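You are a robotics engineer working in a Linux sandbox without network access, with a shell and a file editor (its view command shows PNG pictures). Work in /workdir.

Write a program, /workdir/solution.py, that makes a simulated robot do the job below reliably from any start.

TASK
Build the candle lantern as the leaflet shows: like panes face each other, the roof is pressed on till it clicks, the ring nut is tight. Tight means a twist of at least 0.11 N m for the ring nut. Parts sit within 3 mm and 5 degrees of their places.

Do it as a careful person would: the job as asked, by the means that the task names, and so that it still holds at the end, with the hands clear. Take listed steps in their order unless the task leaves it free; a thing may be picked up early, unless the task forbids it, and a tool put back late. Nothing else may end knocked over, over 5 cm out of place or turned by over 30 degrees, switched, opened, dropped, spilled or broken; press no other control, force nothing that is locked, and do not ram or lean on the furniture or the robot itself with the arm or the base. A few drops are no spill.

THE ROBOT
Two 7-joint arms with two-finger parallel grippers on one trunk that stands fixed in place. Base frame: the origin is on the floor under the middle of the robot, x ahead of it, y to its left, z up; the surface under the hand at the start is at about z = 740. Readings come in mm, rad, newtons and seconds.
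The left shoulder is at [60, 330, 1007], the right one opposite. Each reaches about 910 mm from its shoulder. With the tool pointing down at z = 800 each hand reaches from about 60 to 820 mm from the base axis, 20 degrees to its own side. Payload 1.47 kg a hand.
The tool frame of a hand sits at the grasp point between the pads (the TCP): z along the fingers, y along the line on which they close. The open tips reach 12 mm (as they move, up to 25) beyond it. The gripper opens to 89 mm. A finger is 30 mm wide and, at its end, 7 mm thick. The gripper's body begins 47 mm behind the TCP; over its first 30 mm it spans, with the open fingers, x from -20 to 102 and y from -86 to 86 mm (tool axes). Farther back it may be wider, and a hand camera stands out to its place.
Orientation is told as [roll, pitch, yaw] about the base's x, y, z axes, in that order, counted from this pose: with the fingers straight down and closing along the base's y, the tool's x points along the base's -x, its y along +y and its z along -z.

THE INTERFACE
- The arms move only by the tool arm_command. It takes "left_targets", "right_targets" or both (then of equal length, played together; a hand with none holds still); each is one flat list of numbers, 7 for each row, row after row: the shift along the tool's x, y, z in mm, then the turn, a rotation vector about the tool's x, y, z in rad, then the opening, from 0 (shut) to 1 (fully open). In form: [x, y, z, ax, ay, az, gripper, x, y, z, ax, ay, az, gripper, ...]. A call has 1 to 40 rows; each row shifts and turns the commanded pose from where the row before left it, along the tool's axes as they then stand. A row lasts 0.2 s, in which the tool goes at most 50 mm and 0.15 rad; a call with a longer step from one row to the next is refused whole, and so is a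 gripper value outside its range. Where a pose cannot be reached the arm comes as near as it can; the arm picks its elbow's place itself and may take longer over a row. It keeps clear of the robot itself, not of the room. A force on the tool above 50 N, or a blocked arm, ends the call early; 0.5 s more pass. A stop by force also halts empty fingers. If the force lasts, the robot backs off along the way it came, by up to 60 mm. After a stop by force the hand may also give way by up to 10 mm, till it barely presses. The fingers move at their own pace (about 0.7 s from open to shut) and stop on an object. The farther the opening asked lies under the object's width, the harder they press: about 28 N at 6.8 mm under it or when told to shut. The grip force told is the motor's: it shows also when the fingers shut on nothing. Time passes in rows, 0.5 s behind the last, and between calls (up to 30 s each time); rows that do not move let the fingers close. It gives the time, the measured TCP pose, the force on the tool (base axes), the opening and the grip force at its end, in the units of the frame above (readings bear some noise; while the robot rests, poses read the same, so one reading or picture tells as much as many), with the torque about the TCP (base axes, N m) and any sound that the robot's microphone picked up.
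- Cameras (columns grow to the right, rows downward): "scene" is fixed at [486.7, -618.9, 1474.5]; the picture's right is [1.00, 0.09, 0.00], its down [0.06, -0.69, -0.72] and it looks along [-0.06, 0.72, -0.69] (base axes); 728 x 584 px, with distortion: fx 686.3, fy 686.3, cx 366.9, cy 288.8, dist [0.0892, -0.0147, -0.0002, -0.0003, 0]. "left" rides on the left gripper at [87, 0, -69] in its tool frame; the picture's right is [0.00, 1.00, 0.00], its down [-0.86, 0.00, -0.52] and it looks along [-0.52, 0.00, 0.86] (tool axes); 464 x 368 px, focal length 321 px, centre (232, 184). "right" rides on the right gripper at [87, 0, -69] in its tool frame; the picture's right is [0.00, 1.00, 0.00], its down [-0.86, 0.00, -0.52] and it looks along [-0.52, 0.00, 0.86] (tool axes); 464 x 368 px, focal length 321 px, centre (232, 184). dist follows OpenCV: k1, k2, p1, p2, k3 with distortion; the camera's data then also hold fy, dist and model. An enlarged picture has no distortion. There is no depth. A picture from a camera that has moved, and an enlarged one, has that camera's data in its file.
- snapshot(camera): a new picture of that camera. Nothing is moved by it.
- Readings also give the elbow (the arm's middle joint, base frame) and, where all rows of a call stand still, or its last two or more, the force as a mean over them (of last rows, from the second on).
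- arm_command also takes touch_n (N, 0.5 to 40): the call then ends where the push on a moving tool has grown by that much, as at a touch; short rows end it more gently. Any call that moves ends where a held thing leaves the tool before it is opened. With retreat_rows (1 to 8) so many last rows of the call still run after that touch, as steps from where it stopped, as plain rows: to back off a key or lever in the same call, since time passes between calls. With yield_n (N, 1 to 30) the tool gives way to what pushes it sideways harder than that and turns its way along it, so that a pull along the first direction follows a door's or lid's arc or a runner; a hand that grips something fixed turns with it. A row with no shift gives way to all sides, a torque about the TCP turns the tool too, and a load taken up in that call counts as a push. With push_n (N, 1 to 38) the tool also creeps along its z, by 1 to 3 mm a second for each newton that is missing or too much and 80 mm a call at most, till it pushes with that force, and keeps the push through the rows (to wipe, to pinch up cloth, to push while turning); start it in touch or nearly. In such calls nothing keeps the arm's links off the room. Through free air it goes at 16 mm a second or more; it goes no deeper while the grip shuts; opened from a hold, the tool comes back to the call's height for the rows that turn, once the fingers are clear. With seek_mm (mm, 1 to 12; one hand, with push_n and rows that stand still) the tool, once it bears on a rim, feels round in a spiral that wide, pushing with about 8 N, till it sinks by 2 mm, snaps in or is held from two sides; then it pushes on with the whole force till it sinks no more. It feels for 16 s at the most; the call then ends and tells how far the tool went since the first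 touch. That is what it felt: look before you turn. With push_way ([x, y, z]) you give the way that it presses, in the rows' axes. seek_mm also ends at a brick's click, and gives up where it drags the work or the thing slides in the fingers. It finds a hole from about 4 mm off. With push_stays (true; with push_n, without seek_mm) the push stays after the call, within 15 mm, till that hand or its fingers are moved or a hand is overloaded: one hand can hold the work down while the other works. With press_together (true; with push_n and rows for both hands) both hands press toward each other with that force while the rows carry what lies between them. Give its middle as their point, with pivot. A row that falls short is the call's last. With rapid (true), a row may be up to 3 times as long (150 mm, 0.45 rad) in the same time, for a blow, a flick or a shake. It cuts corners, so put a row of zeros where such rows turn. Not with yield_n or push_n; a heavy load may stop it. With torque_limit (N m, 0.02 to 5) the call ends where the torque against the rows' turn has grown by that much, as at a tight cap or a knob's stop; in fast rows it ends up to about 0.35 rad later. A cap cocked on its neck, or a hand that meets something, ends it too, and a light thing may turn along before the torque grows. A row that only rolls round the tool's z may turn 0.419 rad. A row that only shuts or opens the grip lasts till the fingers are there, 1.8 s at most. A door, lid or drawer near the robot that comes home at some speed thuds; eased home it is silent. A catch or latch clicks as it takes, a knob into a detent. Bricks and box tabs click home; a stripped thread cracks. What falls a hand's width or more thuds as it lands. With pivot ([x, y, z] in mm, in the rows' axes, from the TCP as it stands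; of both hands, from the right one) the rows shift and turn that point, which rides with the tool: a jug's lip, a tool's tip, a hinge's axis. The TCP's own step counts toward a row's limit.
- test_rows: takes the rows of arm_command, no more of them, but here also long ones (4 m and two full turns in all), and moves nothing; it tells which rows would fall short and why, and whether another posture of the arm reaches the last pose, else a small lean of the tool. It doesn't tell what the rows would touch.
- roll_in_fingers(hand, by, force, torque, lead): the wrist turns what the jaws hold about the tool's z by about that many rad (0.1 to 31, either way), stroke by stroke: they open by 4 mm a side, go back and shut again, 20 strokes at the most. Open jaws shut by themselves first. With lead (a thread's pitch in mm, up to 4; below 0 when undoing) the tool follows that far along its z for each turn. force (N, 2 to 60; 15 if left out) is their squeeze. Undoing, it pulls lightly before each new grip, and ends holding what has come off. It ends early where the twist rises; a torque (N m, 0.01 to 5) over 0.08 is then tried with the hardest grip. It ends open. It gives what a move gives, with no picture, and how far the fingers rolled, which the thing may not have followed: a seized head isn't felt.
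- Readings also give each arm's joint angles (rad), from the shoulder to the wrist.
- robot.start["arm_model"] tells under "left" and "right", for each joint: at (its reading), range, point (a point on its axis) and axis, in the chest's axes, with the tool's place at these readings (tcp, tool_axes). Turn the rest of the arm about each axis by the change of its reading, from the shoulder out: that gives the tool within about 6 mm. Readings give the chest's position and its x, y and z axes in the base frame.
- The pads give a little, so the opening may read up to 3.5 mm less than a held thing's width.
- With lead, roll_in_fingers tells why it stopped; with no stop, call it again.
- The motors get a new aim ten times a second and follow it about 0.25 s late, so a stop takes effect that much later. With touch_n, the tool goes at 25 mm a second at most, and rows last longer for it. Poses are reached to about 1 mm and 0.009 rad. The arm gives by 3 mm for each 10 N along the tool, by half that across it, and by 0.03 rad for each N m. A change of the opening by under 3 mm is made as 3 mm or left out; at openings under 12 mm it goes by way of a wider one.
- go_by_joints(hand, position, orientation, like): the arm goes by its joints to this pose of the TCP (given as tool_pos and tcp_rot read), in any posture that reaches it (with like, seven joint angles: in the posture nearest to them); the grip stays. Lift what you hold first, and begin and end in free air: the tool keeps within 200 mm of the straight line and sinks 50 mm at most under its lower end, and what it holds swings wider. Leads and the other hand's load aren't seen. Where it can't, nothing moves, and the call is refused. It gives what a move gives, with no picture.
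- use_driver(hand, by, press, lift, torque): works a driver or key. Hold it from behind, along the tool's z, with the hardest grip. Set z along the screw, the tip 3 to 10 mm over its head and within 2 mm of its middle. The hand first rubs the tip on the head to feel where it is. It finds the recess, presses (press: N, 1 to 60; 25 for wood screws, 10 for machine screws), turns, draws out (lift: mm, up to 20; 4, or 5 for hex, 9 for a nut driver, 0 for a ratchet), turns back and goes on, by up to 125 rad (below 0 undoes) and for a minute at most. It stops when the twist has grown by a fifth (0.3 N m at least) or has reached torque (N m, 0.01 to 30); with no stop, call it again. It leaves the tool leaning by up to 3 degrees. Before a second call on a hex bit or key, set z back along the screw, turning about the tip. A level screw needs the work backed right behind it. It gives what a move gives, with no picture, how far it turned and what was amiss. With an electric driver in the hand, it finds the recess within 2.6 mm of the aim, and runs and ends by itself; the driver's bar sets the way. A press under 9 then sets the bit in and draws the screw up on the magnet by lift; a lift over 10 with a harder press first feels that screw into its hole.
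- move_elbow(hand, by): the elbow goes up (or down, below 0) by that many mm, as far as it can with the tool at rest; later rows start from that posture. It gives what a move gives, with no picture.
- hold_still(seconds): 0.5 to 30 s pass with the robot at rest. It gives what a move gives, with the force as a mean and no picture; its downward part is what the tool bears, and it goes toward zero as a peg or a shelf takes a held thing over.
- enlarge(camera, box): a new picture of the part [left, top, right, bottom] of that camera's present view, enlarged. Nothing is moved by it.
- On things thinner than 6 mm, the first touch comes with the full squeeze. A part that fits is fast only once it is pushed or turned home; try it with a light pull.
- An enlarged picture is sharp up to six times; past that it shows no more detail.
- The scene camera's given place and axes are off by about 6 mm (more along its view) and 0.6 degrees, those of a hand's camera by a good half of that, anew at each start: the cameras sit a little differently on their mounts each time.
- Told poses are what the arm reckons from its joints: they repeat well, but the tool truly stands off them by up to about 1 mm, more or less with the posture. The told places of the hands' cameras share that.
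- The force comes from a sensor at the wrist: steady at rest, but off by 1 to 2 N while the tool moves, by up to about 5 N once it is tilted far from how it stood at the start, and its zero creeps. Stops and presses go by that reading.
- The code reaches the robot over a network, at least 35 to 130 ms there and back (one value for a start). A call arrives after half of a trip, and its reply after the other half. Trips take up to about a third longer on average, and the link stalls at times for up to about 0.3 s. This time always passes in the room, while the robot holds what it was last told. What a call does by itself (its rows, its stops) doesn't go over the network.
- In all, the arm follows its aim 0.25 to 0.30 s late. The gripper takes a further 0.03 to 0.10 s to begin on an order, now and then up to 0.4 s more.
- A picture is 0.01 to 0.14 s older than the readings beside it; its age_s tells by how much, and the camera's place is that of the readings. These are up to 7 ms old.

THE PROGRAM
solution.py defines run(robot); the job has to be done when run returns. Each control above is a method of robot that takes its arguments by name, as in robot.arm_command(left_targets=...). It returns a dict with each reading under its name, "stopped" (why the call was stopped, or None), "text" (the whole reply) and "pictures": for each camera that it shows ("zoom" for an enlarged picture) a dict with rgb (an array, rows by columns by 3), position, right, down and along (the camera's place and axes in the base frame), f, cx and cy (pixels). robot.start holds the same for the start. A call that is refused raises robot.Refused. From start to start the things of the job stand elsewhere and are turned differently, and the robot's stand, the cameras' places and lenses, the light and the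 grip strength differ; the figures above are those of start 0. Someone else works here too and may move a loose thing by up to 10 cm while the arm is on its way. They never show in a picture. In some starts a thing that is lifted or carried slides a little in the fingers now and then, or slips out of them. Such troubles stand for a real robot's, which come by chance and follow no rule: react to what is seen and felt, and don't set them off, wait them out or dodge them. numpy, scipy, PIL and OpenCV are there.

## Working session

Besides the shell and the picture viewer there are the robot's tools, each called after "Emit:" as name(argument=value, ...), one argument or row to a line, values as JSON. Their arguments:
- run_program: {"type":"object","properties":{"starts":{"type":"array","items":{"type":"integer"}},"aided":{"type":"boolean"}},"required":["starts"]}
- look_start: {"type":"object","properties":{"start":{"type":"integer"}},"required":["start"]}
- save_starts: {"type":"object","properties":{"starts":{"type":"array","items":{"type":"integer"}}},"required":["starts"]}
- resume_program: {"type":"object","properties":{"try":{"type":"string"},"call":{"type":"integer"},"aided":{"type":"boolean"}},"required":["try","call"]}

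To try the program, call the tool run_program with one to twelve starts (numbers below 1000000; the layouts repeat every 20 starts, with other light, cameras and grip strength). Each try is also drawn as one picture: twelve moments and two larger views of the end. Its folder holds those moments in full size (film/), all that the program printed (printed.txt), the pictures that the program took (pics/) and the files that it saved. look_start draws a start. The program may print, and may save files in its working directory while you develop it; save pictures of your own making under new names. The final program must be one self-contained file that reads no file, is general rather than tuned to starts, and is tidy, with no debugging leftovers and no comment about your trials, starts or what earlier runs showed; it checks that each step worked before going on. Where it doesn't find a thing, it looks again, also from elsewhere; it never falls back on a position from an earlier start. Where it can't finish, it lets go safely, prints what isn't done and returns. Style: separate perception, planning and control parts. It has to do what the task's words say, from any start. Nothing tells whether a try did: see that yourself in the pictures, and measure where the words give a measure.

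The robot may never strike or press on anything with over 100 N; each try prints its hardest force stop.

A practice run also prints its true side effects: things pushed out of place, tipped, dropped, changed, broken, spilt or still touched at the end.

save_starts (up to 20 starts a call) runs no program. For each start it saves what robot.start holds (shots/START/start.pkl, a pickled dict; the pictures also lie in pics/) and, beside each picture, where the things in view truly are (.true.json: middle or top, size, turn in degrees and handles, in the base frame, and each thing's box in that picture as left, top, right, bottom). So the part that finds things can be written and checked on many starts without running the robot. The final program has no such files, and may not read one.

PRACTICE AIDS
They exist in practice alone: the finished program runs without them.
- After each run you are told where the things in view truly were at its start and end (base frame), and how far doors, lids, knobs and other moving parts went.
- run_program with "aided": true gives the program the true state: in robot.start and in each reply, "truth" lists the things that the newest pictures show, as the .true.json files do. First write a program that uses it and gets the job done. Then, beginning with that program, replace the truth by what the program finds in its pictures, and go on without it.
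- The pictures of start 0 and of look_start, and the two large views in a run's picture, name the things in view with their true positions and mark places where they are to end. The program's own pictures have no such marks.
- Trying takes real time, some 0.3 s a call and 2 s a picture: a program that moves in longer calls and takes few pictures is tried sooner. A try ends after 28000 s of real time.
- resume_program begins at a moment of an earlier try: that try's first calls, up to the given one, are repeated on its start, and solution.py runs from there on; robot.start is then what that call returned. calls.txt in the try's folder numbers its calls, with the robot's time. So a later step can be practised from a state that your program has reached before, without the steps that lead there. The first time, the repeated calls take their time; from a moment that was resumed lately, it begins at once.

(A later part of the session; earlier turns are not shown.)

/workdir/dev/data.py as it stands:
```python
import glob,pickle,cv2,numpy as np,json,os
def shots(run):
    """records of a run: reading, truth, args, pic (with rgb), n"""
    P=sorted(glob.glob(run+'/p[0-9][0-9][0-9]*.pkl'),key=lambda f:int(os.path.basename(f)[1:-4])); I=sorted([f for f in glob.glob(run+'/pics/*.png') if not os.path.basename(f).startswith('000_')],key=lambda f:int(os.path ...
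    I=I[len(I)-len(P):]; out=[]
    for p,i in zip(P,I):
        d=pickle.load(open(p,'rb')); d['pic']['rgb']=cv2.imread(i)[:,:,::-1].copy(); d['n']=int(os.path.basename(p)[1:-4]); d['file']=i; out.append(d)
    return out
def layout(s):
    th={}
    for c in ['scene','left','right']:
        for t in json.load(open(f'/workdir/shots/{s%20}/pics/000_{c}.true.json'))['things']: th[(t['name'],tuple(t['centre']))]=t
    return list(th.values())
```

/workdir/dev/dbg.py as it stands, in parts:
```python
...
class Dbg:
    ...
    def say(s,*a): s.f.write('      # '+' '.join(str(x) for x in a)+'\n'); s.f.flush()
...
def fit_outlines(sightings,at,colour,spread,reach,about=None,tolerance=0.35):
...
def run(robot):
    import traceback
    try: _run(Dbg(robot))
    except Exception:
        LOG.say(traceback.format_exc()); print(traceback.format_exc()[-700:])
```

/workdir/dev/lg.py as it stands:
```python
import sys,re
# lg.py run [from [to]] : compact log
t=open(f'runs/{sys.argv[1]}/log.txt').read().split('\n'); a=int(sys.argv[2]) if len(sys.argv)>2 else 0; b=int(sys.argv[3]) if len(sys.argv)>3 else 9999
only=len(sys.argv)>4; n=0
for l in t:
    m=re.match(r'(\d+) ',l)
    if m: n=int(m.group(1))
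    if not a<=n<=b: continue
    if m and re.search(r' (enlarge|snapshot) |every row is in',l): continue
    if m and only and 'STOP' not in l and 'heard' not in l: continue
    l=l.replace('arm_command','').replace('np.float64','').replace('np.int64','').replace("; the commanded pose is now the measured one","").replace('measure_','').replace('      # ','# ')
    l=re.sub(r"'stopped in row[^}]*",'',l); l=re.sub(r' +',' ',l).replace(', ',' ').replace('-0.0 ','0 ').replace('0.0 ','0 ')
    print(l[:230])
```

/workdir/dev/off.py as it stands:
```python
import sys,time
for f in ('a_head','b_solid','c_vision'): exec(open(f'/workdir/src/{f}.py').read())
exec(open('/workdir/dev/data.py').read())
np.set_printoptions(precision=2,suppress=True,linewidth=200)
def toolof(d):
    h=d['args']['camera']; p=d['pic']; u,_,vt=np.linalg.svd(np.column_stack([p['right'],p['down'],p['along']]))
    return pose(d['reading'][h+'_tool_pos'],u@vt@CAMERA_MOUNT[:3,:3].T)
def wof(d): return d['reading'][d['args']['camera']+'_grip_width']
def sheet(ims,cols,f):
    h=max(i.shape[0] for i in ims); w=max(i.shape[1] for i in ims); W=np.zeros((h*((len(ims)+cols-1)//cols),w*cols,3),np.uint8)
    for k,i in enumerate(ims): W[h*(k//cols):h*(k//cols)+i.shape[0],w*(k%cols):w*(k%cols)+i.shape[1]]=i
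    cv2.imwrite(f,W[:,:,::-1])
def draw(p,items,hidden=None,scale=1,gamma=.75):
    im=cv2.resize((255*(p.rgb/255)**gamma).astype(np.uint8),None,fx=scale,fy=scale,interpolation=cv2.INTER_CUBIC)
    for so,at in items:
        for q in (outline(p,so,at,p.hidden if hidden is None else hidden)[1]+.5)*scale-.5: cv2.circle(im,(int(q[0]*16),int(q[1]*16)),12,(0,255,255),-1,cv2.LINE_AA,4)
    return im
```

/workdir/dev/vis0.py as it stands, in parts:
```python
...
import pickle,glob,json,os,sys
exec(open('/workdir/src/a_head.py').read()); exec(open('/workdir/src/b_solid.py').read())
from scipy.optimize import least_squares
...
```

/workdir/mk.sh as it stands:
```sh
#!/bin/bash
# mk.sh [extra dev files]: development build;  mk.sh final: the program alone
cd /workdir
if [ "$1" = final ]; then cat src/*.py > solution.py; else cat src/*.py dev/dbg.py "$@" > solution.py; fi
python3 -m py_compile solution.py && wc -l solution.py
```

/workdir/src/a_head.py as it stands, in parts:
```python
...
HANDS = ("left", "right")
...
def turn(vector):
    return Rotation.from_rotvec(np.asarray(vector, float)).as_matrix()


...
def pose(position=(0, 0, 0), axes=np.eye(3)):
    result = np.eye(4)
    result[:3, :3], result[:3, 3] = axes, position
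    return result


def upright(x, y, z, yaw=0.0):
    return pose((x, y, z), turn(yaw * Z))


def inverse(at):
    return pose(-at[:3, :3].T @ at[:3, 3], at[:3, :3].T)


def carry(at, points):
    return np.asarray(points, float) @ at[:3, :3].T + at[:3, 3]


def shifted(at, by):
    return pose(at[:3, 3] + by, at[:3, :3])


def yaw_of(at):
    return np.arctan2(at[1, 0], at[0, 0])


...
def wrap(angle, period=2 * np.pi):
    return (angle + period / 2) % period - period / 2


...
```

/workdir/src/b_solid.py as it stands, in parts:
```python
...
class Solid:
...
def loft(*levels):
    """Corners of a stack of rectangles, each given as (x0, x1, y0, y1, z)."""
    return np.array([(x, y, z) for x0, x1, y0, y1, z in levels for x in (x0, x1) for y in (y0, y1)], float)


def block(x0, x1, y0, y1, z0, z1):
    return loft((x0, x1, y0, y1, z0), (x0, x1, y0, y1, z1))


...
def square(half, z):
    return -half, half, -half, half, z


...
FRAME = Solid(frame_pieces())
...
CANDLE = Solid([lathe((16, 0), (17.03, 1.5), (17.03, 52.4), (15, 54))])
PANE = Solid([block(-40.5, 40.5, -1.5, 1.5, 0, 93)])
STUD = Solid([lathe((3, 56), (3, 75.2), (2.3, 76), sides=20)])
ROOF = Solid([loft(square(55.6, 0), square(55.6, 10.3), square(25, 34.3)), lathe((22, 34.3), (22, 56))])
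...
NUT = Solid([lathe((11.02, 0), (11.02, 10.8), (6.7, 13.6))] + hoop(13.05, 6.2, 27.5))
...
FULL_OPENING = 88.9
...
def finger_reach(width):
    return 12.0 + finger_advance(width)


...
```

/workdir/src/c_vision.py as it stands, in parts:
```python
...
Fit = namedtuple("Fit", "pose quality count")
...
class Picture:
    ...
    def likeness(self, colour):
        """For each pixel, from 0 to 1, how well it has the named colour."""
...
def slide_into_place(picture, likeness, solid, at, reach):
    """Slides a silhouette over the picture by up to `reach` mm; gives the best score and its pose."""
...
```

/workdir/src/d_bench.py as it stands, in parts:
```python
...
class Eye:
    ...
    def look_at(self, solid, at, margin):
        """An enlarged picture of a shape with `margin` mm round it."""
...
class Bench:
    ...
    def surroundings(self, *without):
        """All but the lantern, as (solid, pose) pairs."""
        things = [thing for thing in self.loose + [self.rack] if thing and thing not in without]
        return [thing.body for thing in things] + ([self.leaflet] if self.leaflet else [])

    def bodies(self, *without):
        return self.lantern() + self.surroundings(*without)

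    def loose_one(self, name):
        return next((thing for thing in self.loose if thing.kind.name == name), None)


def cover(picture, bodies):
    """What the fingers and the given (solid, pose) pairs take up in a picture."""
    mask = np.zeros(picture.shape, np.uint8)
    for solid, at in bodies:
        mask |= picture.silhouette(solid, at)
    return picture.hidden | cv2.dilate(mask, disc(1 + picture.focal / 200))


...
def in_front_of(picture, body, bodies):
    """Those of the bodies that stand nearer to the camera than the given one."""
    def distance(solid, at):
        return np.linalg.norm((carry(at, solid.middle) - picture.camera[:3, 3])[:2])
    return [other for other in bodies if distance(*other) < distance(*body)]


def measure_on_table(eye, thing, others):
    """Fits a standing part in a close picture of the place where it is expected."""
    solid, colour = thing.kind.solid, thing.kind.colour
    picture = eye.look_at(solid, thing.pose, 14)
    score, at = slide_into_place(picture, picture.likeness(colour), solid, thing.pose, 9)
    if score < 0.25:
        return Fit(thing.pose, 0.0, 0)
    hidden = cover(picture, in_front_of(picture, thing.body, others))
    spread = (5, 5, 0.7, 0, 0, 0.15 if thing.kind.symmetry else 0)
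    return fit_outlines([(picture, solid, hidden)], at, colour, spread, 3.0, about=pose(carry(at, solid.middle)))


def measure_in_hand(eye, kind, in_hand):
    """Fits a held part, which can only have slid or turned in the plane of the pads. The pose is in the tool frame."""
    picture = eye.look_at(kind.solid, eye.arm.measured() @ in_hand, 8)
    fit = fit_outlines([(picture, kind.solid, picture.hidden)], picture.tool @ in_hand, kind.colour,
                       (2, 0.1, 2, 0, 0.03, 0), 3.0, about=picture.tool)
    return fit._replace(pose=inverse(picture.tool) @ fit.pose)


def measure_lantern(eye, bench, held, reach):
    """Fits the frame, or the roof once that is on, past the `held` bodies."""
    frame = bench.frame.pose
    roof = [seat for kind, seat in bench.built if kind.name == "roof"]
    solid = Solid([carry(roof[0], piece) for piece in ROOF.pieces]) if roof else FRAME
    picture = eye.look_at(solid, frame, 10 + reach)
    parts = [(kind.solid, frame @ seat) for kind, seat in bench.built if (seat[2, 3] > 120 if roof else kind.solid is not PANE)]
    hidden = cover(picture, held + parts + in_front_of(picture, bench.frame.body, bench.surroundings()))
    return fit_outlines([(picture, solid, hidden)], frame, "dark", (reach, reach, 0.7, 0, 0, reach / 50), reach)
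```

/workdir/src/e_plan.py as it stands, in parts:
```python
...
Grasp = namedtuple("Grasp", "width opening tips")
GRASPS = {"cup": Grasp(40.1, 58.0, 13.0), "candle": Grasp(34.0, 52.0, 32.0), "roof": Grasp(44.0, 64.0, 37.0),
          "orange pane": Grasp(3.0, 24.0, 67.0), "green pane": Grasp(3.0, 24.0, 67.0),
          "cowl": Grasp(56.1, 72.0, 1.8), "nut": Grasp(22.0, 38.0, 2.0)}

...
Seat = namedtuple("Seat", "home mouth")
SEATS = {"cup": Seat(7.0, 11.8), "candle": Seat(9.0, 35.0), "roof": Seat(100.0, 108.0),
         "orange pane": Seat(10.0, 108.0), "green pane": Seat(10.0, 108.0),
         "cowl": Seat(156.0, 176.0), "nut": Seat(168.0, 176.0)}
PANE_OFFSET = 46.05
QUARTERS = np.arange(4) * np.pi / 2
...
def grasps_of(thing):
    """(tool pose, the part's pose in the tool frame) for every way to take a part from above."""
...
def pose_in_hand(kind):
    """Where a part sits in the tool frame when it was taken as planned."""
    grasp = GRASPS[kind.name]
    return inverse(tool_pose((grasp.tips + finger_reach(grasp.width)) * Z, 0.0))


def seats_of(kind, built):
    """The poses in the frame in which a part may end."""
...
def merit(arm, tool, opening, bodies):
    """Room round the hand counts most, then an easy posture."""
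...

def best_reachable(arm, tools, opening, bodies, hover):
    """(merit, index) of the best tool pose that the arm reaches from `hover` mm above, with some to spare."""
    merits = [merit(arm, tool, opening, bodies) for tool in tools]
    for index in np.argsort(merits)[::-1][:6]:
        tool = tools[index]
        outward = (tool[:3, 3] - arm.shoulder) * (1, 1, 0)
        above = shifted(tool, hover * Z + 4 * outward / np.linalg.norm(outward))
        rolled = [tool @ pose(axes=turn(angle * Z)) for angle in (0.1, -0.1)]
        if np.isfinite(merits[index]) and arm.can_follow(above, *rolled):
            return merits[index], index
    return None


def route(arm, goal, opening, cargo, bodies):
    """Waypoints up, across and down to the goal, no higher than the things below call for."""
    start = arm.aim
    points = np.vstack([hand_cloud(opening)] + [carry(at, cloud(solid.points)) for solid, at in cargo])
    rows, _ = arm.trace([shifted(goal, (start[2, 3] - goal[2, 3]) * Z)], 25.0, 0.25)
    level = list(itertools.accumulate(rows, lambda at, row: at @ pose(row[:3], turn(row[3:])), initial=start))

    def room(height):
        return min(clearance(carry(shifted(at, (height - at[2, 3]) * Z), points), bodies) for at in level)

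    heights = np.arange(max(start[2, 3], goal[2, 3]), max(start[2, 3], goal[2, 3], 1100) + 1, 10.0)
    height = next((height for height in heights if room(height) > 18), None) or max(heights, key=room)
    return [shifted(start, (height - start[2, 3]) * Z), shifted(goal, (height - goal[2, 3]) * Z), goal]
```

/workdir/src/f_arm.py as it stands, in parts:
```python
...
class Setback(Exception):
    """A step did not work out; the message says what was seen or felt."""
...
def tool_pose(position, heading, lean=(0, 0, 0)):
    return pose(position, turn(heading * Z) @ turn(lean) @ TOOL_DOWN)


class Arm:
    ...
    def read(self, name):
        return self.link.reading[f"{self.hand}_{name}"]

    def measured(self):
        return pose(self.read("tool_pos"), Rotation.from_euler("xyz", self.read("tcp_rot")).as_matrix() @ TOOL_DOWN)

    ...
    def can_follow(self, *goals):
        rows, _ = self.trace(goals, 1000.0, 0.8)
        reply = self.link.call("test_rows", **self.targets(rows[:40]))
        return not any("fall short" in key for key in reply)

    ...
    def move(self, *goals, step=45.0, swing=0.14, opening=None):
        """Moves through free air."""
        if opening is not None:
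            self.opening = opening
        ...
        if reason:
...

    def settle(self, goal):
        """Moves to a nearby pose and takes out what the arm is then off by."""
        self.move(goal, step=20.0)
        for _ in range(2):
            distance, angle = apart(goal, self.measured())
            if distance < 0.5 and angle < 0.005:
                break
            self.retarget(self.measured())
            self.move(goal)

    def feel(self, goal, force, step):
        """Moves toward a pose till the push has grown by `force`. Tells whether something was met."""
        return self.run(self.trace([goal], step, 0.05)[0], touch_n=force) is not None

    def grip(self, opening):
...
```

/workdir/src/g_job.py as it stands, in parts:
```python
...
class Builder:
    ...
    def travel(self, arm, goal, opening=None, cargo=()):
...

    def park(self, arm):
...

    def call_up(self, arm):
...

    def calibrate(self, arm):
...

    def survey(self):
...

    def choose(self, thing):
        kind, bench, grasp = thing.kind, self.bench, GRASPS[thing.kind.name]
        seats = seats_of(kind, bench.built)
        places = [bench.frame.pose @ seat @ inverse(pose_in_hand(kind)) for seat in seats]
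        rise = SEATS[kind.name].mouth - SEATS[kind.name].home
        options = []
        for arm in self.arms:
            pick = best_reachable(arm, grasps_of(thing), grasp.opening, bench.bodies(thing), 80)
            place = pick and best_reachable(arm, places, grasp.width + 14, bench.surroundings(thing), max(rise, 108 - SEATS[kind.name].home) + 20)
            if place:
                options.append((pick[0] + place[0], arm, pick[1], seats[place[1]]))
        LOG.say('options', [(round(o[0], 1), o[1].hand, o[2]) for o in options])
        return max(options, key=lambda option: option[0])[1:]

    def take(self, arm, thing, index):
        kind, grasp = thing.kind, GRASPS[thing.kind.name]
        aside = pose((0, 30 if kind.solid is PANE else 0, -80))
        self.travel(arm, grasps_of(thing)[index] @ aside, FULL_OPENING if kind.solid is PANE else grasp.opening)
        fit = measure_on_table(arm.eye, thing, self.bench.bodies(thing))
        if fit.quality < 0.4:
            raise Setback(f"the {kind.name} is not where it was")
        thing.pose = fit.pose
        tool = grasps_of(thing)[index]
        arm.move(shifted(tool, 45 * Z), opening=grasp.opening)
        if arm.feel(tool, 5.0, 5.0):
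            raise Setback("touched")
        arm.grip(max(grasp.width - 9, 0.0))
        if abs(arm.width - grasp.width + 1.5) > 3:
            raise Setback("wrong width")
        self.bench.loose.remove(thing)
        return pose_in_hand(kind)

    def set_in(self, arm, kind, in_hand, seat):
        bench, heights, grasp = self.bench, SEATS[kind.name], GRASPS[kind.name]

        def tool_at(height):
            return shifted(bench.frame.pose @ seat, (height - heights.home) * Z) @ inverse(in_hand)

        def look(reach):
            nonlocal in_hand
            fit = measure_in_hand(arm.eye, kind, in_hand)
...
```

View /workdir/view/a.png

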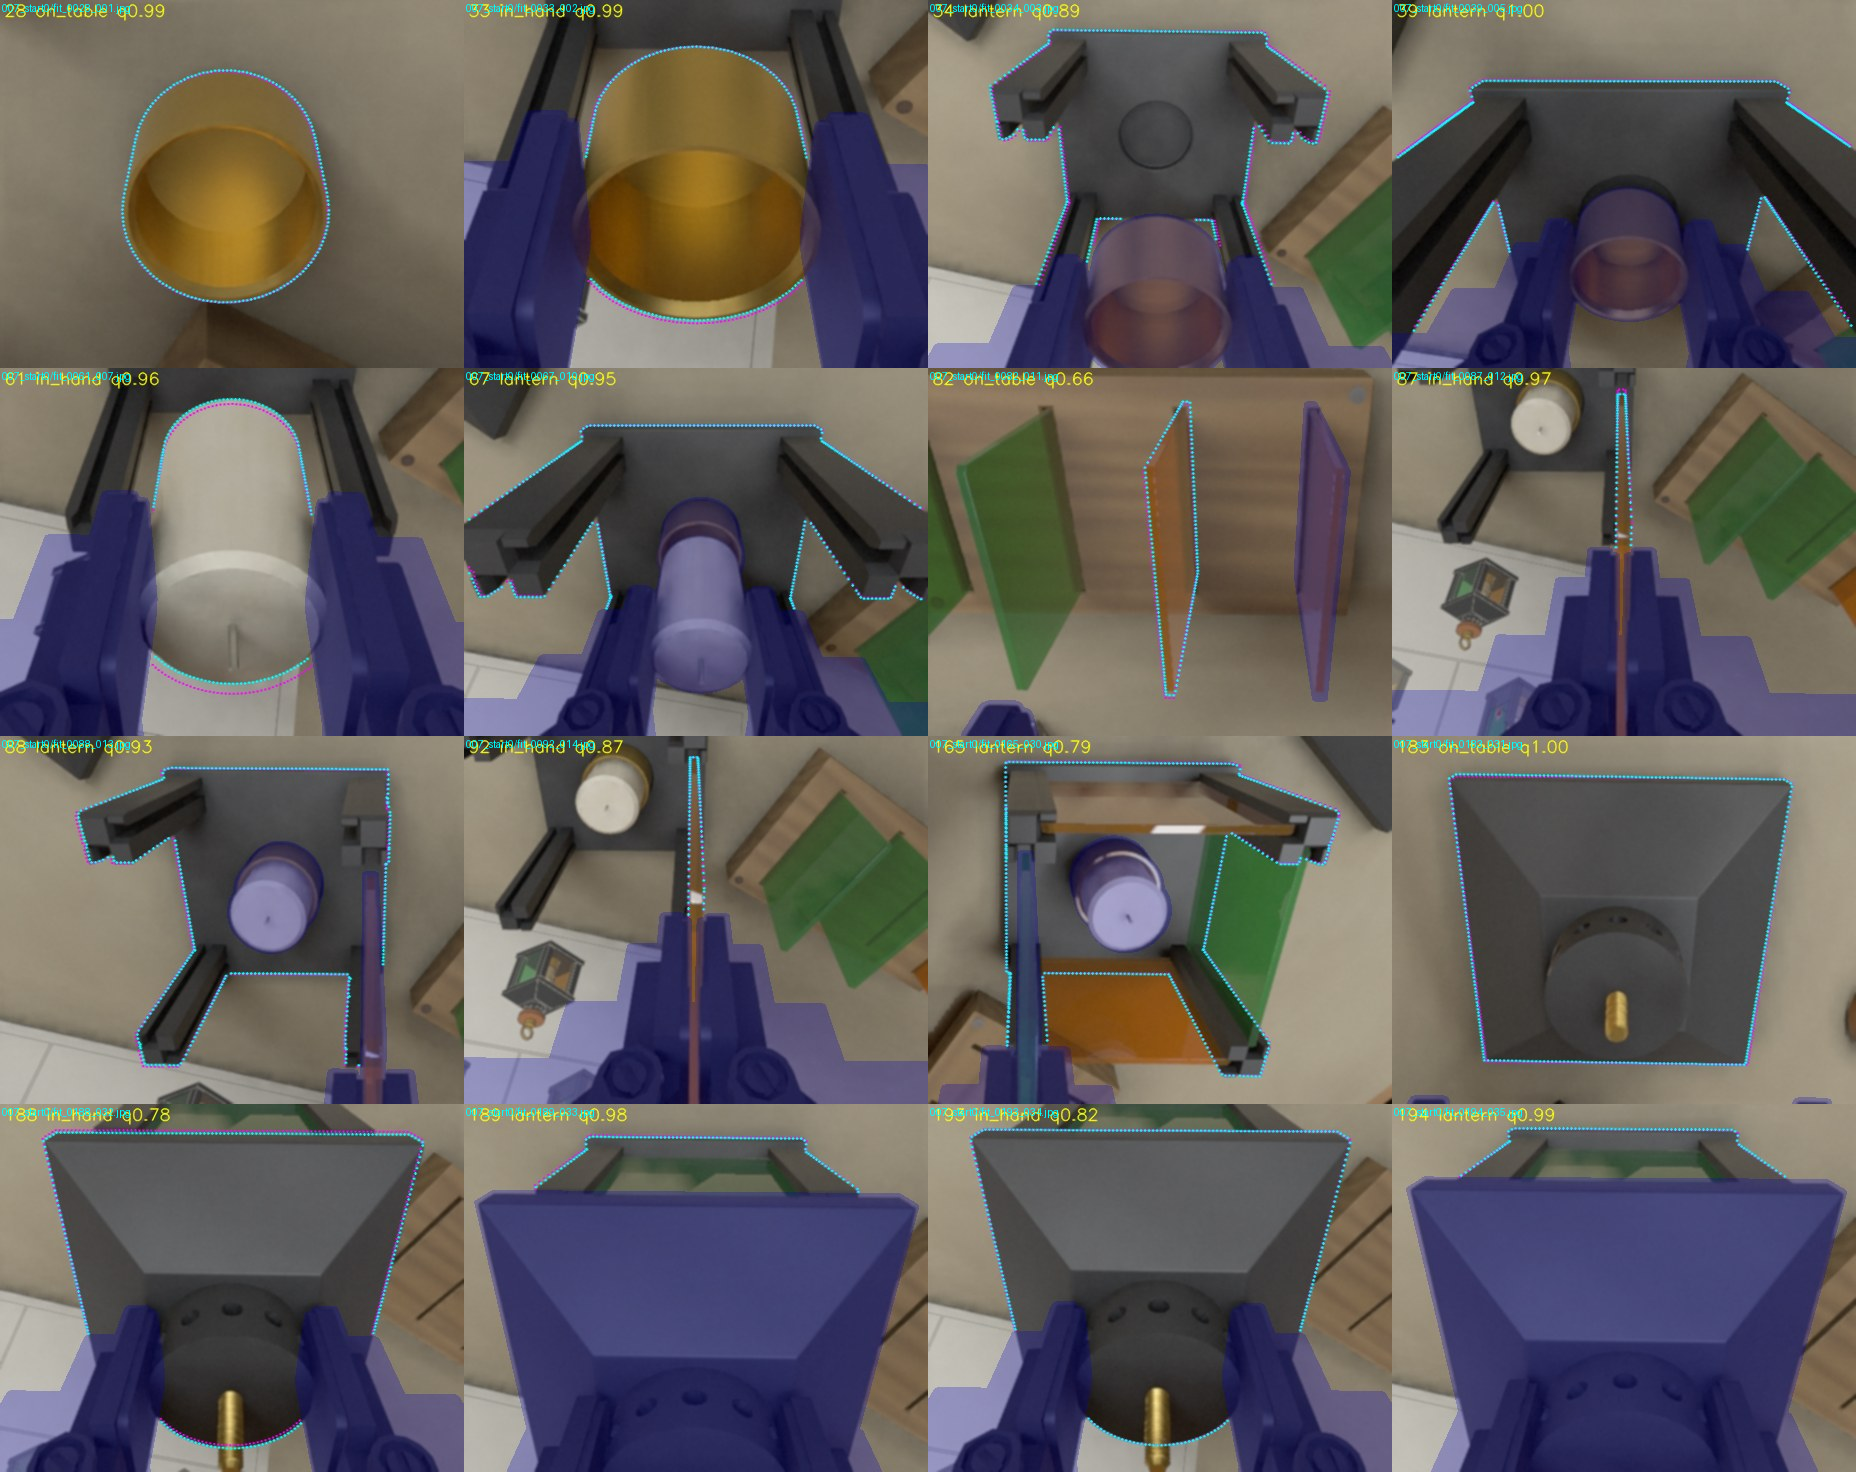

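```bash
cd /workdir && sed -i 's/if not a<=n<=b: continue/if not a<=n<=b or l.startswith(("left","right","chest","heard")): continue/' dev/lg.py && grep -v "# fit\|enlarge\|in hand" runs/007_start4/log.txt | sed -n '/^23 /,/^86 /p' | grep "test_rows\|Lx[0-9][0-9]* \[\|Rx[0-9][0-9]* \[\|options\|===" | grep -v "x2 \[\|touch" | sed 's/F\[.*q7/q7/; s/arm_command//; s/np.float64//g; s/np.int64//g' | cut -c1-150 | head -40
python3 - <<'E'
exec(open('/workdir/dev/off.py').read())
R=shots('runs/007_start0'); D={d['n']:d for d in R}
a=D[82]['pic']['rgb']; b=D[87]['pic']['rgb']; c=D[92]['pic']['rgb']
z=lambda im,x,y,w,h,s:cv2.resize(im[y:y+h,x:x+w],None,fx=s,fy=s,interpolation=cv2.INTER_CUBIC)
sheet([z(a,10,80,60,60,7),z(a,70,280,60,60,7),z(b,200,5,60,60,7),z(c,200,140,60,60,7)],4,'view/a.png')
E
```

```text
23  test_rows  Lx4 {'left hand would fall short': 'row 2, 4 (row 2: joint 7 at its end (1 is at the shoulder); short by 22.0 mm and 0.035 rad; another
24  test_rows  Lx4 {'every row is in reach': ''}
25  test_rows  Lx4 {'every row is in reach': ''}
26  test_rows  Rx3 {'every row is in reach': ''}
27  test_rows  Rx3 {'every row is in reach': ''}
      # options [((85.6), 'left', (22)), ((89.9), 'right', (22))]
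28 35.1   Rx15 [527.8, -113.1, 857.3] [0.002, 0.0, -0.527] q7 -2.278
33 43.1   Rx13 [453.7, 31.9, 904.5] [0.0, -0.004, -0.414] q7 -2.028
36 45.4   Rx7 [454.2, 30.3, 795.0] [0.002, 0.0, -0.428] q7 -2.066
46 56.0   Rx3 [454.0, 30.0, 854.3] [0.003, -0.009, -0.425] q7 -2.026
      # ===== candle
48  test_rows  Lx3 {'left hand would fall short': 'row 3 (row 3: joint 7 at its end (1 is at the shoulder); short by 0.0 mm and 0.14 rad; another post
49  test_rows  Lx4 {'every row is in reach': ''}
50  test_rows  Lx4 {'left hand would fall short': 'row 2, 3, 4 (row 2: the arm would meet the other arm; short by 99.0 mm and 0.227 rad; no clear post
51  test_rows  Lx3 {'left hand would fall short': "row 1, 2, 3 (row 1: the arm would meet the robot's body; short by 212.0 mm and 0.279 rad; no clear 
52  test_rows  Lx5 {'left hand would fall short': "row 2, 3, 4, 5 (row 2: the arm would meet the robot's body; short by 153.0 mm and 0.698 rad; no cle
53  test_rows  Lx7 {'left hand would fall short': "row 2, 3, 4, 5, 6, 7 (row 2: the arm would meet the robot's body; short by 73.0 mm and 0.576 rad; n
54  test_rows  Rx3 {'every row is in reach': ''}
55  test_rows  Rx3 {'every row is in reach': ''}
      # options [((89.6), 'right', (1))]
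56 59.1   Rx8 [293.7, 149.7, 876.4] [0.0, 0.0, 0.256] q7 -2.286
61 67.5   Rx14 [455.0, 29.4, 923.7] [-0.002, -0.005, -0.429] q7 -2.011
64 69.6   Rx6 [453.9, 29.3, 841.8] [0.002, -0.002, -0.429] q7 -2.03
75 82.5   Rx3 [455.4, 28.8, 879.3] [0.0, 0.018, -0.429] q7 -2.046
      # ===== orange pane
77  test_rows  Lx4 {'every row is in reach': ''}
78  test_rows  Lx3 {'left hand would fall short': "row 1, 2, 3 (row 1: the arm would meet the robot's body; short by 176.0 mm and 0.227 rad; no clear 
79  test_rows  Lx4 {'left hand would fall short': 'row 2, 3, 4 (row 2: the arm would meet the other arm; short by 128.0 mm and 0.262 rad; no clear pos
80  test_rows  Lx4 {'left hand would fall short': 'row 2, 3, 4 (row 2: the arm would meet the other arm; short by 55.0 mm and 0.14 rad; no clear postu
81  test_rows  Lx3 {'left hand would fall short': "row 1, 2, 3 (row 1: the arm would meet the robot's body; short by 237.0 mm and 0.297 rad; no clear 
82  test_rows  Lx5 {'left hand would fall short': "row 2, 3, 4, 5 (row 2: the arm would meet the robot's body; short by 137.0 mm and 0.681 rad; no cle
83  test_rows  Lx5 {'left hand would fall short': "row 2, 3, 4, 5 (row 2: the arm would meet the robot's body; short by 166.0 mm and 0.716 rad; no cle
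84  test_rows  Rx3 {'every row is in reach': ''}
85  test_rows  Rx3 {'every row is in reach': ''}
      # options [((70.8), 'right', (0))]
86 85.8   Rx9 [470.4, 244.3, 916.0] [0.0, 0.0, -0.039] q7 -2.166 {'right hand out of reach, approached as far as the arm can': 'row 7 (row 7: the arm 
```

View /workdir/view/a.png

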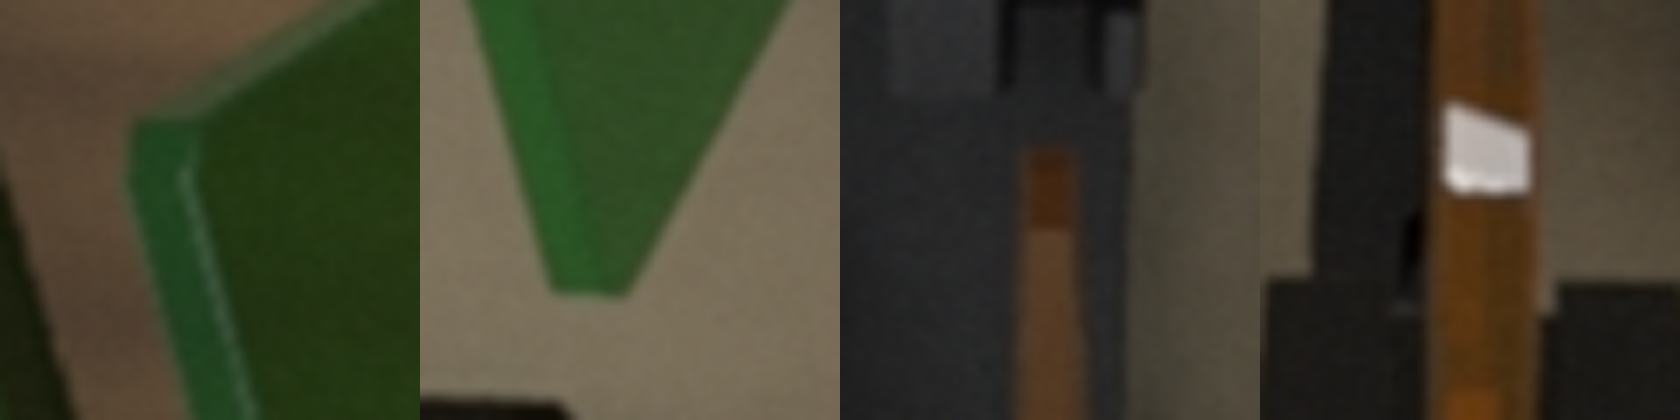

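```bash
cd /workdir && python3 - <<'E'
def sub(f,a,b):
    s=open(f).read(); assert a in s,(f,a); open(f,'w').write(s.replace(a,b))
def between(f,a,b,new):
    s=open(f).read(); i=s.index(a); j=s.index(b,i) if b else len(s); open(f,'w').write(s[:i]+new+s[j:])
sub('src/b_solid.py','PANE = Solid([block(-40.5, 40.5, -1.5, 1.5, 0, 93)])',
 'PANE = Solid([loft(*((-x, x, -1.5, 1.5, z) for x, z in ((38.5, 0), (40.5, 2), (40.5, 91), (38.5, 93))))])')
between('src/d_bench.py','def measure_on_table',None,'''def measure_on_table(eye, thing, others):
    """Fits a loose part in a close picture of the place where it is expected."""
    solid, colour = thing.kind.solid, thing.kind.colour
    picture = eye.look_at(solid, thing.pose, 14)
    score, at = slide_into_place(picture, picture.likeness(colour), solid, thing.pose, 9)
    if score < 0.25:
        return Fit(thing.pose, 0.0, 0)
    in_slot = [(Solid([block(-44, 44, -4, 4, -2, 20)]), at)] if solid is PANE else []
    hidden = cover(picture, in_front_of(picture, thing.body, others) + in_slot)
    spread = (5, 5, 0.7, 0, 0, 0.15 if thing.kind.symmetry else 0)
    return fit_outlines([(picture, solid, hidden)], at, colour, spread, 3.0, about=pose(carry(at, solid.middle)))


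def measure_in_hand(eye, kind, in_hand):
    """Fits a held part, which can only have slid or turned in the plane of the pads. The pose is in the tool frame."""
    picture = eye.look_at(kind.solid, eye.arm.measured() @ in_hand, 8)
    spread = (0.2, 0.1, 3, 0, 0.002, 0) if kind.solid is PANE else (1, 0.1, 3, 0, 0.01, 0)
    fit = fit_outlines([(picture, kind.solid, picture.hidden)], picture.tool @ in_hand, kind.colour,
                       spread, 3.0, about=picture.tool)
    return fit._replace(pose=inverse(picture.tool) @ fit.pose)


def measure_lantern(eye, bench, held, reach):
    """Fits the outline of the frame, and of the roof once that is on, past the `held` bodies."""
    frame = bench.frame.pose
    roof = [carry(seat, piece) for kind, seat in bench.built if kind.solid is ROOF for piece in ROOF.pieces]
    solid = Solid(FRAME.pieces + roof + [loft(square(47, 12), square(47, 104))]) if roof else FRAME
    picture = eye.look_at(solid, frame, 10 + reach)
    parts = [(kind.solid, frame @ seat) for kind, seat in bench.built if kind.solid not in (PANE, ROOF)]
    hidden = cover(picture, held + parts + in_front_of(picture, bench.frame.body, bench.surroundings()))
    return fit_outlines([(picture, solid, hidden)], frame, "dark", (reach, reach, 0.7, 0, 0, reach / 50), reach)


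''')
sub('src/e_plan.py','"nut": Grasp(22.0, 38.0, 2.0)}','"nut": Grasp(6.2, 30.0, 20.0)}')
between('src/e_plan.py','SEATS = ','PANE_OFFSET','''SEATS = {"cup": Seat(6.5, 11.8), "candle": Seat(9.0, 34.5), "roof": Seat(100.0, 108.0),
         "orange pane": Seat(11.8, 108.0), "green pane": Seat(11.8, 108.0),
         "cowl": Seat(156.0, 176.0), "nut": Seat(168.0, 176.0)}
''')
between('src/e_plan.py','def best_reachable','def route','''def ranked(arm, tools, opening, bodies):
    """(merit, index) of the tool poses that may be in reach, best first."""
    merits = [(merit(arm, tool, opening, bodies), index) for index, tool in enumerate(tools)]
    return sorted((entry for entry in merits if np.isfinite(entry[0])), reverse=True)


def reaches(arm, tool, hover):
    """Whether the arm gets to a pose from `hover` mm above, with some to spare."""
    outward = (tool[:3, 3] - arm.shoulder) * (1, 1, 0)
    above = shifted(tool, hover * Z + 4 * outward / np.linalg.norm(outward))
    return arm.can_follow(above, *(tool @ pose(axes=turn(angle * Z)) for angle in (0.1, -0.1)))


''')
between('src/f_arm.py','    def settle','    def feel','')
between('src/g_job.py','    def choose',None,'''    def choose(self, thing):
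        kind, bench, grasp = thing.kind, self.bench, GRASPS[thing.kind.name]
        seats, picks = seats_of(kind, bench.built), grasps_of(thing)
        places = [bench.frame.pose @ seat @ inverse(pose_in_hand(kind)) for seat in seats]
        rise = max(SEATS[kind.name].mouth, 108) + 20 - SEATS[kind.name].home
        options = [(arm, ranked(arm, picks, grasp.opening, bench.bodies(thing)), ranked(arm, places, grasp.width + 14, bench.surroundings(thing))) for arm in self.arms]
        options = sorted((o for o in options if o[1] and o[2]), key=lambda o: -o[1][0][0] - o[2][0][0])
        for arm, pick, place in options:
            self.call_up(arm)
            pick = next((k for _, k in pick[:6] if reaches(arm, picks[k], 80)), None)
            place = next((k for _, k in place[:6] if reaches(arm, places[k], rise)), None)
            if pick is not None and place is not None:
                return arm, pick, seats[place]
        raise Setback("no reach")

    def take(self, arm, thing, tool_for, grasp):
        kind = thing.kind
        aside = pose((0, 30 if kind.solid is PANE else 0, -80))
        self.travel(arm, tool_for(thing) @ aside, FULL_OPENING if kind.solid is PANE else max(grasp.opening, 55))
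        fit = measure_on_table(arm.eye, thing, self.bench.bodies(thing))
        if fit.quality < 0.4:
            raise Setback(f"the {kind.name} is not where it was")
        thing.pose = fit.pose
        tool = tool_for(thing)
        arm.move(shifted(tool, 45 * Z), opening=grasp.opening)
        if arm.feel(tool, 5.0, 5.0):
            raise Setback("touched")
        in_hand = inverse(arm.measured()) @ thing.pose
        arm.grip(max(grasp.width - 9, 0.0))
        if abs(arm.width - grasp.width + 1.0) > 2.5:
            raise Setback("wrong width")
        self.bench.loose.remove(thing)
        return in_hand

    def line_up(self, arm, kind, in_hand, seat):
        bench, heights = self.bench, SEATS[kind.name]

        def tool_at(height):
            return shifted(bench.frame.pose @ seat, (height - heights.home) * Z) @ inverse(in_hand)

        def look(reach):
            nonlocal in_hand
            in_hand = measure_in_hand(arm.eye, kind, in_hand).pose
            bench.frame.pose = measure_lantern(arm.eye, bench, [(kind.solid, arm.measured() @ in_hand)], reach).pose

        self.travel(arm, tool_at(max(heights.mouth, 108) + 20), cargo=[(kind.solid, in_hand)])
        look(6.0)
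        arm.move(tool_at(heights.mouth + 7), step=20.0)
        look(2.0)
        arm.move(tool_at(heights.mouth + 3))
        return in_hand, tool_at

    def set_in(self, arm, kind, in_hand, seat):
        bench, heights, grasp = self.bench, SEATS[kind.name], GRASPS[kind.name]
        if kind.symmetry == 0:
            in_hand = in_hand @ upright(0, 0, 0, -yaw_of(inverse(pose_in_hand(kind)) @ in_hand))
        elif kind.solid is not NUT:
            in_hand = in_hand @ upright(0, 0, 0, -yaw_of(inverse(pose_in_hand(kind)) @ in_hand) + wrap(yaw_of(inverse(pose_in_hand(kind)) @ in_hand), kind.symmetry))
        in_hand[1, 3] = 0
        in_hand, tool_at = self.line_up(arm, kind, in_hand, seat)
        touched = arm.feel(tool_at(heights.mouth - 5), 4.0, 1.0) or arm.feel(tool_at(heights.home + 5), 8.0, 4.0) if heights.mouth - heights.home > 12 else False
        touched = touched or arm.feel(tool_at(heights.home - 5), 5.0, 1.0)
        at = (inverse(bench.frame.pose) @ arm.measured() @ in_hand)[:3, 3]
        LOG.say('contact', kind.name, touched, at)
        if at[2] > heights.home + 4:
            raise Setback(f"blocked at {at}")
        if kind.name == "roof":
            arm.feel(shifted(arm.aim, -20 * Z), 38.0, 1.0)
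            LOG.say('pushed', (inverse(bench.frame.pose) @ arm.measured() @ in_hand)[:3, 3], self.link.reading.get("heard"))
        arm.grip(grasp.width + 14)
        bench.built.append((kind, seat))
        arm.move(shifted(arm.aim, 70 * Z))

    def nut(self):
        bench = self.bench
        thing = bench.loose_one("nut")
        grasp = Grasp(22.0, 38.0, 2.0)

        def collar(thing):
            level = thing.pose[:3, 2] * (1, 1, 0) / np.linalg.norm(thing.pose[:2, 2])
            position = thing.pose[:3, 3] - 4 * level + (grasp.tips + finger_reach(grasp.width) - 13.6) * Z
            return tool_pose(position, np.arctan2(-level[1], -level[0]))

        giver = max(self.arms, key=lambda arm: merit(arm, collar(thing), grasp.opening, bench.bodies(thing)))
        taker = self.arms[1 - self.arms.index(giver)]
        self.call_up(giver)
        in_hand = self.take(giver, thing, collar, grasp)
        in_hand[1, 3] = 0
        meet = tool_pose((400, 0, 990), giver.side * np.pi / 2, (0, 0.916, 0))
        self.travel(giver, meet, cargo=[(NUT, in_hand)])
        in_hand = measure_in_hand(giver.eye, thing.kind, in_hand).pose
        nut = giver.measured() @ in_hand
        tools = [nut @ upright(0, 0, 0, flip) @ inverse(pose_in_hand(thing.kind)) for flip in (0, np.pi)]
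        tool = min(tools, key=lambda tool: tool[0, 0])
        self.travel(taker, tool @ pose((0, 0, -70)), 30.0)
        taker.eye.look(); giver.eye.look()
        if taker.feel(tool, 4.0, 5.0):
            raise Setback("touched in handover")
        taker.eye.look(); giver.eye.look()
        in_hand = inverse(taker.measured()) @ nut
        taker.grip(0.0)
        giver.grip(38.0)
        giver.move(giver.aim @ pose((0, 0, -60)))
        giver.eye.look()
        self.park(giver)
        in_hand = pose((in_hand[0, 3], 0, in_hand[2, 3]), pose_in_hand(thing.kind)[:3, :3])
        offset = bench.frame.pose[:3, 3] - taker.shoulder
        heading = np.arctan2(offset[1], offset[0]) + taker.side * 2.8 + np.pi / 2
        seat = upright(0, 0, SEATS["nut"].home, heading - yaw_of(bench.frame.pose))
        in_hand, tool_at = self.line_up(taker, thing.kind, in_hand, seat)
        touched = taker.feel(tool_at(165), 3.0, 0.7)
        LOG.say('contact nut', touched, (inverse(bench.frame.pose) @ taker.measured() @ in_hand)[:3, 3], taker.hand, in_hand.tolist(), bench.frame.pose.tolist())
        taker.eye.look()

    def build(self):
        for arm in self.arms:
            self.calibrate(arm)
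        self.survey()
        for name in ("cup", "candle", "orange pane", "orange pane", "green pane", "green pane", "roof", "cowl"):
            LOG.say('=====', name)
            thing = self.bench.loose_one(name)
            arm, index, seat = self.choose(thing)
            self.set_in(arm, thing.kind, self.take(arm, thing, lambda thing: grasps_of(thing)[index], GRASPS[name]), seat)
        LOG.say('===== nut')
        self.nut()


def run(robot):
    Builder(robot).build()
''')
sub('dev/dbg.py',"LOG.say(traceback.format_exc()); print(traceback.format_exc()[-700:])","""t=traceback.format_exc(); open('error.txt','w').write(t); t=t.strip().split('\\n'); m=[l.strip()[-40:] for l in t if l.startswith('  File')][-3:]; LOG.say(m,t[-1]); print(LOG.n,m,t[-1][-150:])
        for h in HANDS+('scene',): LOG.snapshot(camera=h)""")
E
./mk.sh
```

```text
1204 solution.py
```

Emit:
run_program(
  starts=[0,1,4,6],
  aided=true,
)

```text
start 0: the program ran to its end; ended at 47 s after 40 calls; force stops 0; side effects: lantern cup is still touched; picture: runs/008_start0/film.png
truly, at the start (base frame, mm): lantern frame middle [506.0, 11.0, 794.0], turned 123.0 degrees; votive cup middle [387.0, 96.0, 754.0], turned -173.0 degrees; votive candle middle [357.0, 21.0, 767.0], turned 155.0 degrees; orange glass pane middle [474.0, 288.0, 792.0], turned 0.0 degrees; green glass pane middle [474.0, 184.0, 792.0], turned 0.0 degrees; orange glass pane middle [474.0, 236.0, 792.0], turned 0.0 degrees; green glass pane middle [474.0, 132.0, 792.0], turned 0.0 degrees; copper cowl middle [334.0, -99.0, 746.0], turned 159.0 degrees; lantern roof middle [455.0, -146.0, 778.0], turned 173.0 degrees; ring nut middle [303.0, -190.0, 748.0], turned -139.0 degrees; leaflet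 middle [771.0, -38.0, 873.0], turned -73.0 degrees
truly, at the end (base frame, mm): lantern frame middle [506.0, 11.0, 794.0], turned 123.0 degrees; votive cup middle [507.0, 11.0, 764.0], turned -170.0 degrees; votive candle middle [357.0, 21.0, 767.0], turned 155.0 degrees; green glass pane middle [474.0, 184.0, 792.0], turned 0.0 degrees; green glass pane middle [474.0, 132.0, 792.0], turned 0.0 degrees; copper cowl middle [334.0, -99.0, 746.0], turned 159.0 degrees; lantern roof middle [455.0, -146.0, 778.0], turned 173.0 degrees; ring nut middle [303.0, -190.0, 748.0], turned -139.0 degrees; leaflet middle [771.0, -38.0, 873.0], turned -73.0 degrees
37 ['File "solution.py", line 1152, in run', 'File "solution.py", line 1146, in build', 'File "solution.py", line 1089, in set_in'] <run_path>.Setback: blocked at [-0.72 -0.82 10.65]

start 1: the program ran to its end; ended at 237 s after 158 calls; force stops 0; side effects: none; picture: runs/008_start1/film.png
truly, at the start (base frame, mm): lantern frame middle [435.0, -139.0, 794.0], turned 112.0 degrees; votive cup middle [336.0, 177.0, 754.0], turned -31.0 degrees; votive candle middle [321.0, 78.0, 767.0], turned -43.0 degrees; orange glass pane middle [424.0, 188.0, 792.0], turned 0.0 degrees; green glass pane middle [424.0, 84.0, 792.0], turned 0.0 degrees; orange glass pane middle [424.0, 136.0, 792.0], turned 0.0 degrees; green glass pane middle [424.0, 32.0, 792.0], turned 0.0 degrees; copper cowl middle [292.0, -8.0, 746.0], turned 16.0 degrees; lantern roof middle [280.0, -227.0, 778.0], turned 4.0 degrees; ring nut middle [445.0, -314.0, 748.0], turned -160.0 degrees; leaflet middle [673.0, -64.0, 873.0], turned -96.0 degrees
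truly, at the end (base frame, mm): lantern frame middle [435.0, -139.0, 794.0], turned 112.0 degrees; orange glass pane middle [451.0, -182.0, 798.0], turned 22.0 degrees; orange glass pane middle [417.0, -96.0, 798.0], turned 21.0 degrees; green glass pane middle [393.0, -156.0, 798.0], turned -68.0 degrees; copper cowl middle [292.0, -8.0, 746.0], turned 16.0 degrees; lantern roof middle [435.0, -139.0, 878.0], turned -68.0 degrees; ring nut middle [445.0, -314.0, 748.0], turned -160.0 degrees; leaflet middle [673.0, -64.0, 873.0], turned -96.0 degrees
155 ['File "solution.py", line 1146, in build', 'File "solution.py", line 1095, in set_in', 'File "solution.py", line 960, in move'] <run_path>.Setback: the right hand was stopped on its way (the arm fell short)

start 4: the program ran to its end; ended at 50 s after 40 calls; force stops 0; side effects: lantern cup is still touched; picture: runs/008_start4/film.png
truly, at the start (base frame, mm): lantern frame middle [455.0, 30.0, 794.0], turned 66.0 degrees; votive cup middle [530.0, -114.0, 754.0], turned -38.0 degrees; votive candle middle [295.0, 150.0, 767.0], turned 75.0 degrees; orange glass pane middle [474.0, 288.0, 792.0], turned 0.0 degrees; green glass pane middle [474.0, 184.0, 792.0], turned 0.0 degrees; orange glass pane middle [474.0, 236.0, 792.0], turned 0.0 degrees; green glass pane middle [474.0, 132.0, 792.0], turned 0.0 degrees; copper cowl middle [433.0, -282.0, 746.0], turned -3.0 degrees; lantern roof middle [349.0, -155.0, 778.0], turned 70.0 degrees; ring nut middle [331.0, 19.0, 748.0], turned -32.0 degrees
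truly, at the end (base frame, mm): lantern frame middle [455.0, 30.0, 794.0], turned 66.0 degrees; votive cup middle [456.0, 30.0, 764.0], turned -32.0 degrees; orange glass pane middle [474.0, 288.0, 792.0], turned 0.0 degrees; green glass pane middle [474.0, 132.0, 792.0], turned 0.0 degrees; copper cowl middle [433.0, -282.0, 746.0], turned -3.0 degrees; lantern roof middle [349.0, -155.0, 778.0], turned 70.0 degrees; ring nut middle [331.0, 19.0, 748.0], turned -32.0 degrees; leaflet middle [741.0, 53.0, 873.0], turned -90.0 degrees
37 ['File "solution.py", line 1152, in run', 'File "solution.py", line 1146, in build', 'File "solution.py", line 1089, in set_in'] <run_path>.Setback: blocked at [ 0.37 -0.64 10.86]

start 6: the program ran to its end; ended at 221 s after 157 calls; force stops 0; side effects: none; picture: runs/008_start6/film.png
truly, at the start (base frame, mm): lantern frame middle [443.0, -34.0, 794.0], turned 170.0 degrees; votive cup middle [339.0, 108.0, 754.0], turned -108.0 degrees; votive candle middle [391.0, 295.0, 767.0], turned -77.0 degrees; orange glass pane middle [424.0, 238.0, 792.0], turned 0.0 degrees; green glass pane middle [424.0, 134.0, 792.0], turned 0.0 degrees; orange glass pane middle [424.0, 186.0, 792.0], turned 0.0 degrees; green glass pane middle [424.0, 82.0, 792.0], turned 0.0 degrees; copper cowl middle [368.0, -379.0, 746.0], turned -91.0 degrees; lantern roof middle [462.0, -247.0, 778.0], turned 12.0 degrees; ring nut middle [237.0, 160.0, 748.0], turned 178.0 degrees; leaflet middle [730.0, 1.0, 873.0], turned -102.0 degrees
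truly, at the end (base frame, mm): lantern frame middle [442.0, -34.0, 794.0], turned 170.0 degrees; green glass pane middle [397.0, -26.0, 798.0], turned 80.0 degrees; copper cowl middle [368.0, -379.0, 746.0], turned -91.0 degrees; lantern roof middle [442.0, -34.0, 878.0], turned 80.0 degrees; ring nut middle [237.0, 160.0, 748.0], turned 178.0 degrees; leaflet middle [730.0, 1.0, 873.0], turned -102.0 degrees
154 ['File "solution.py", line 1146, in build', 'File "solution.py", line 1095, in set_in', 'File "solution.py", line 960, in move'] <run_path>.Setback: the right hand was stopped on its way (the arm fell short)
```

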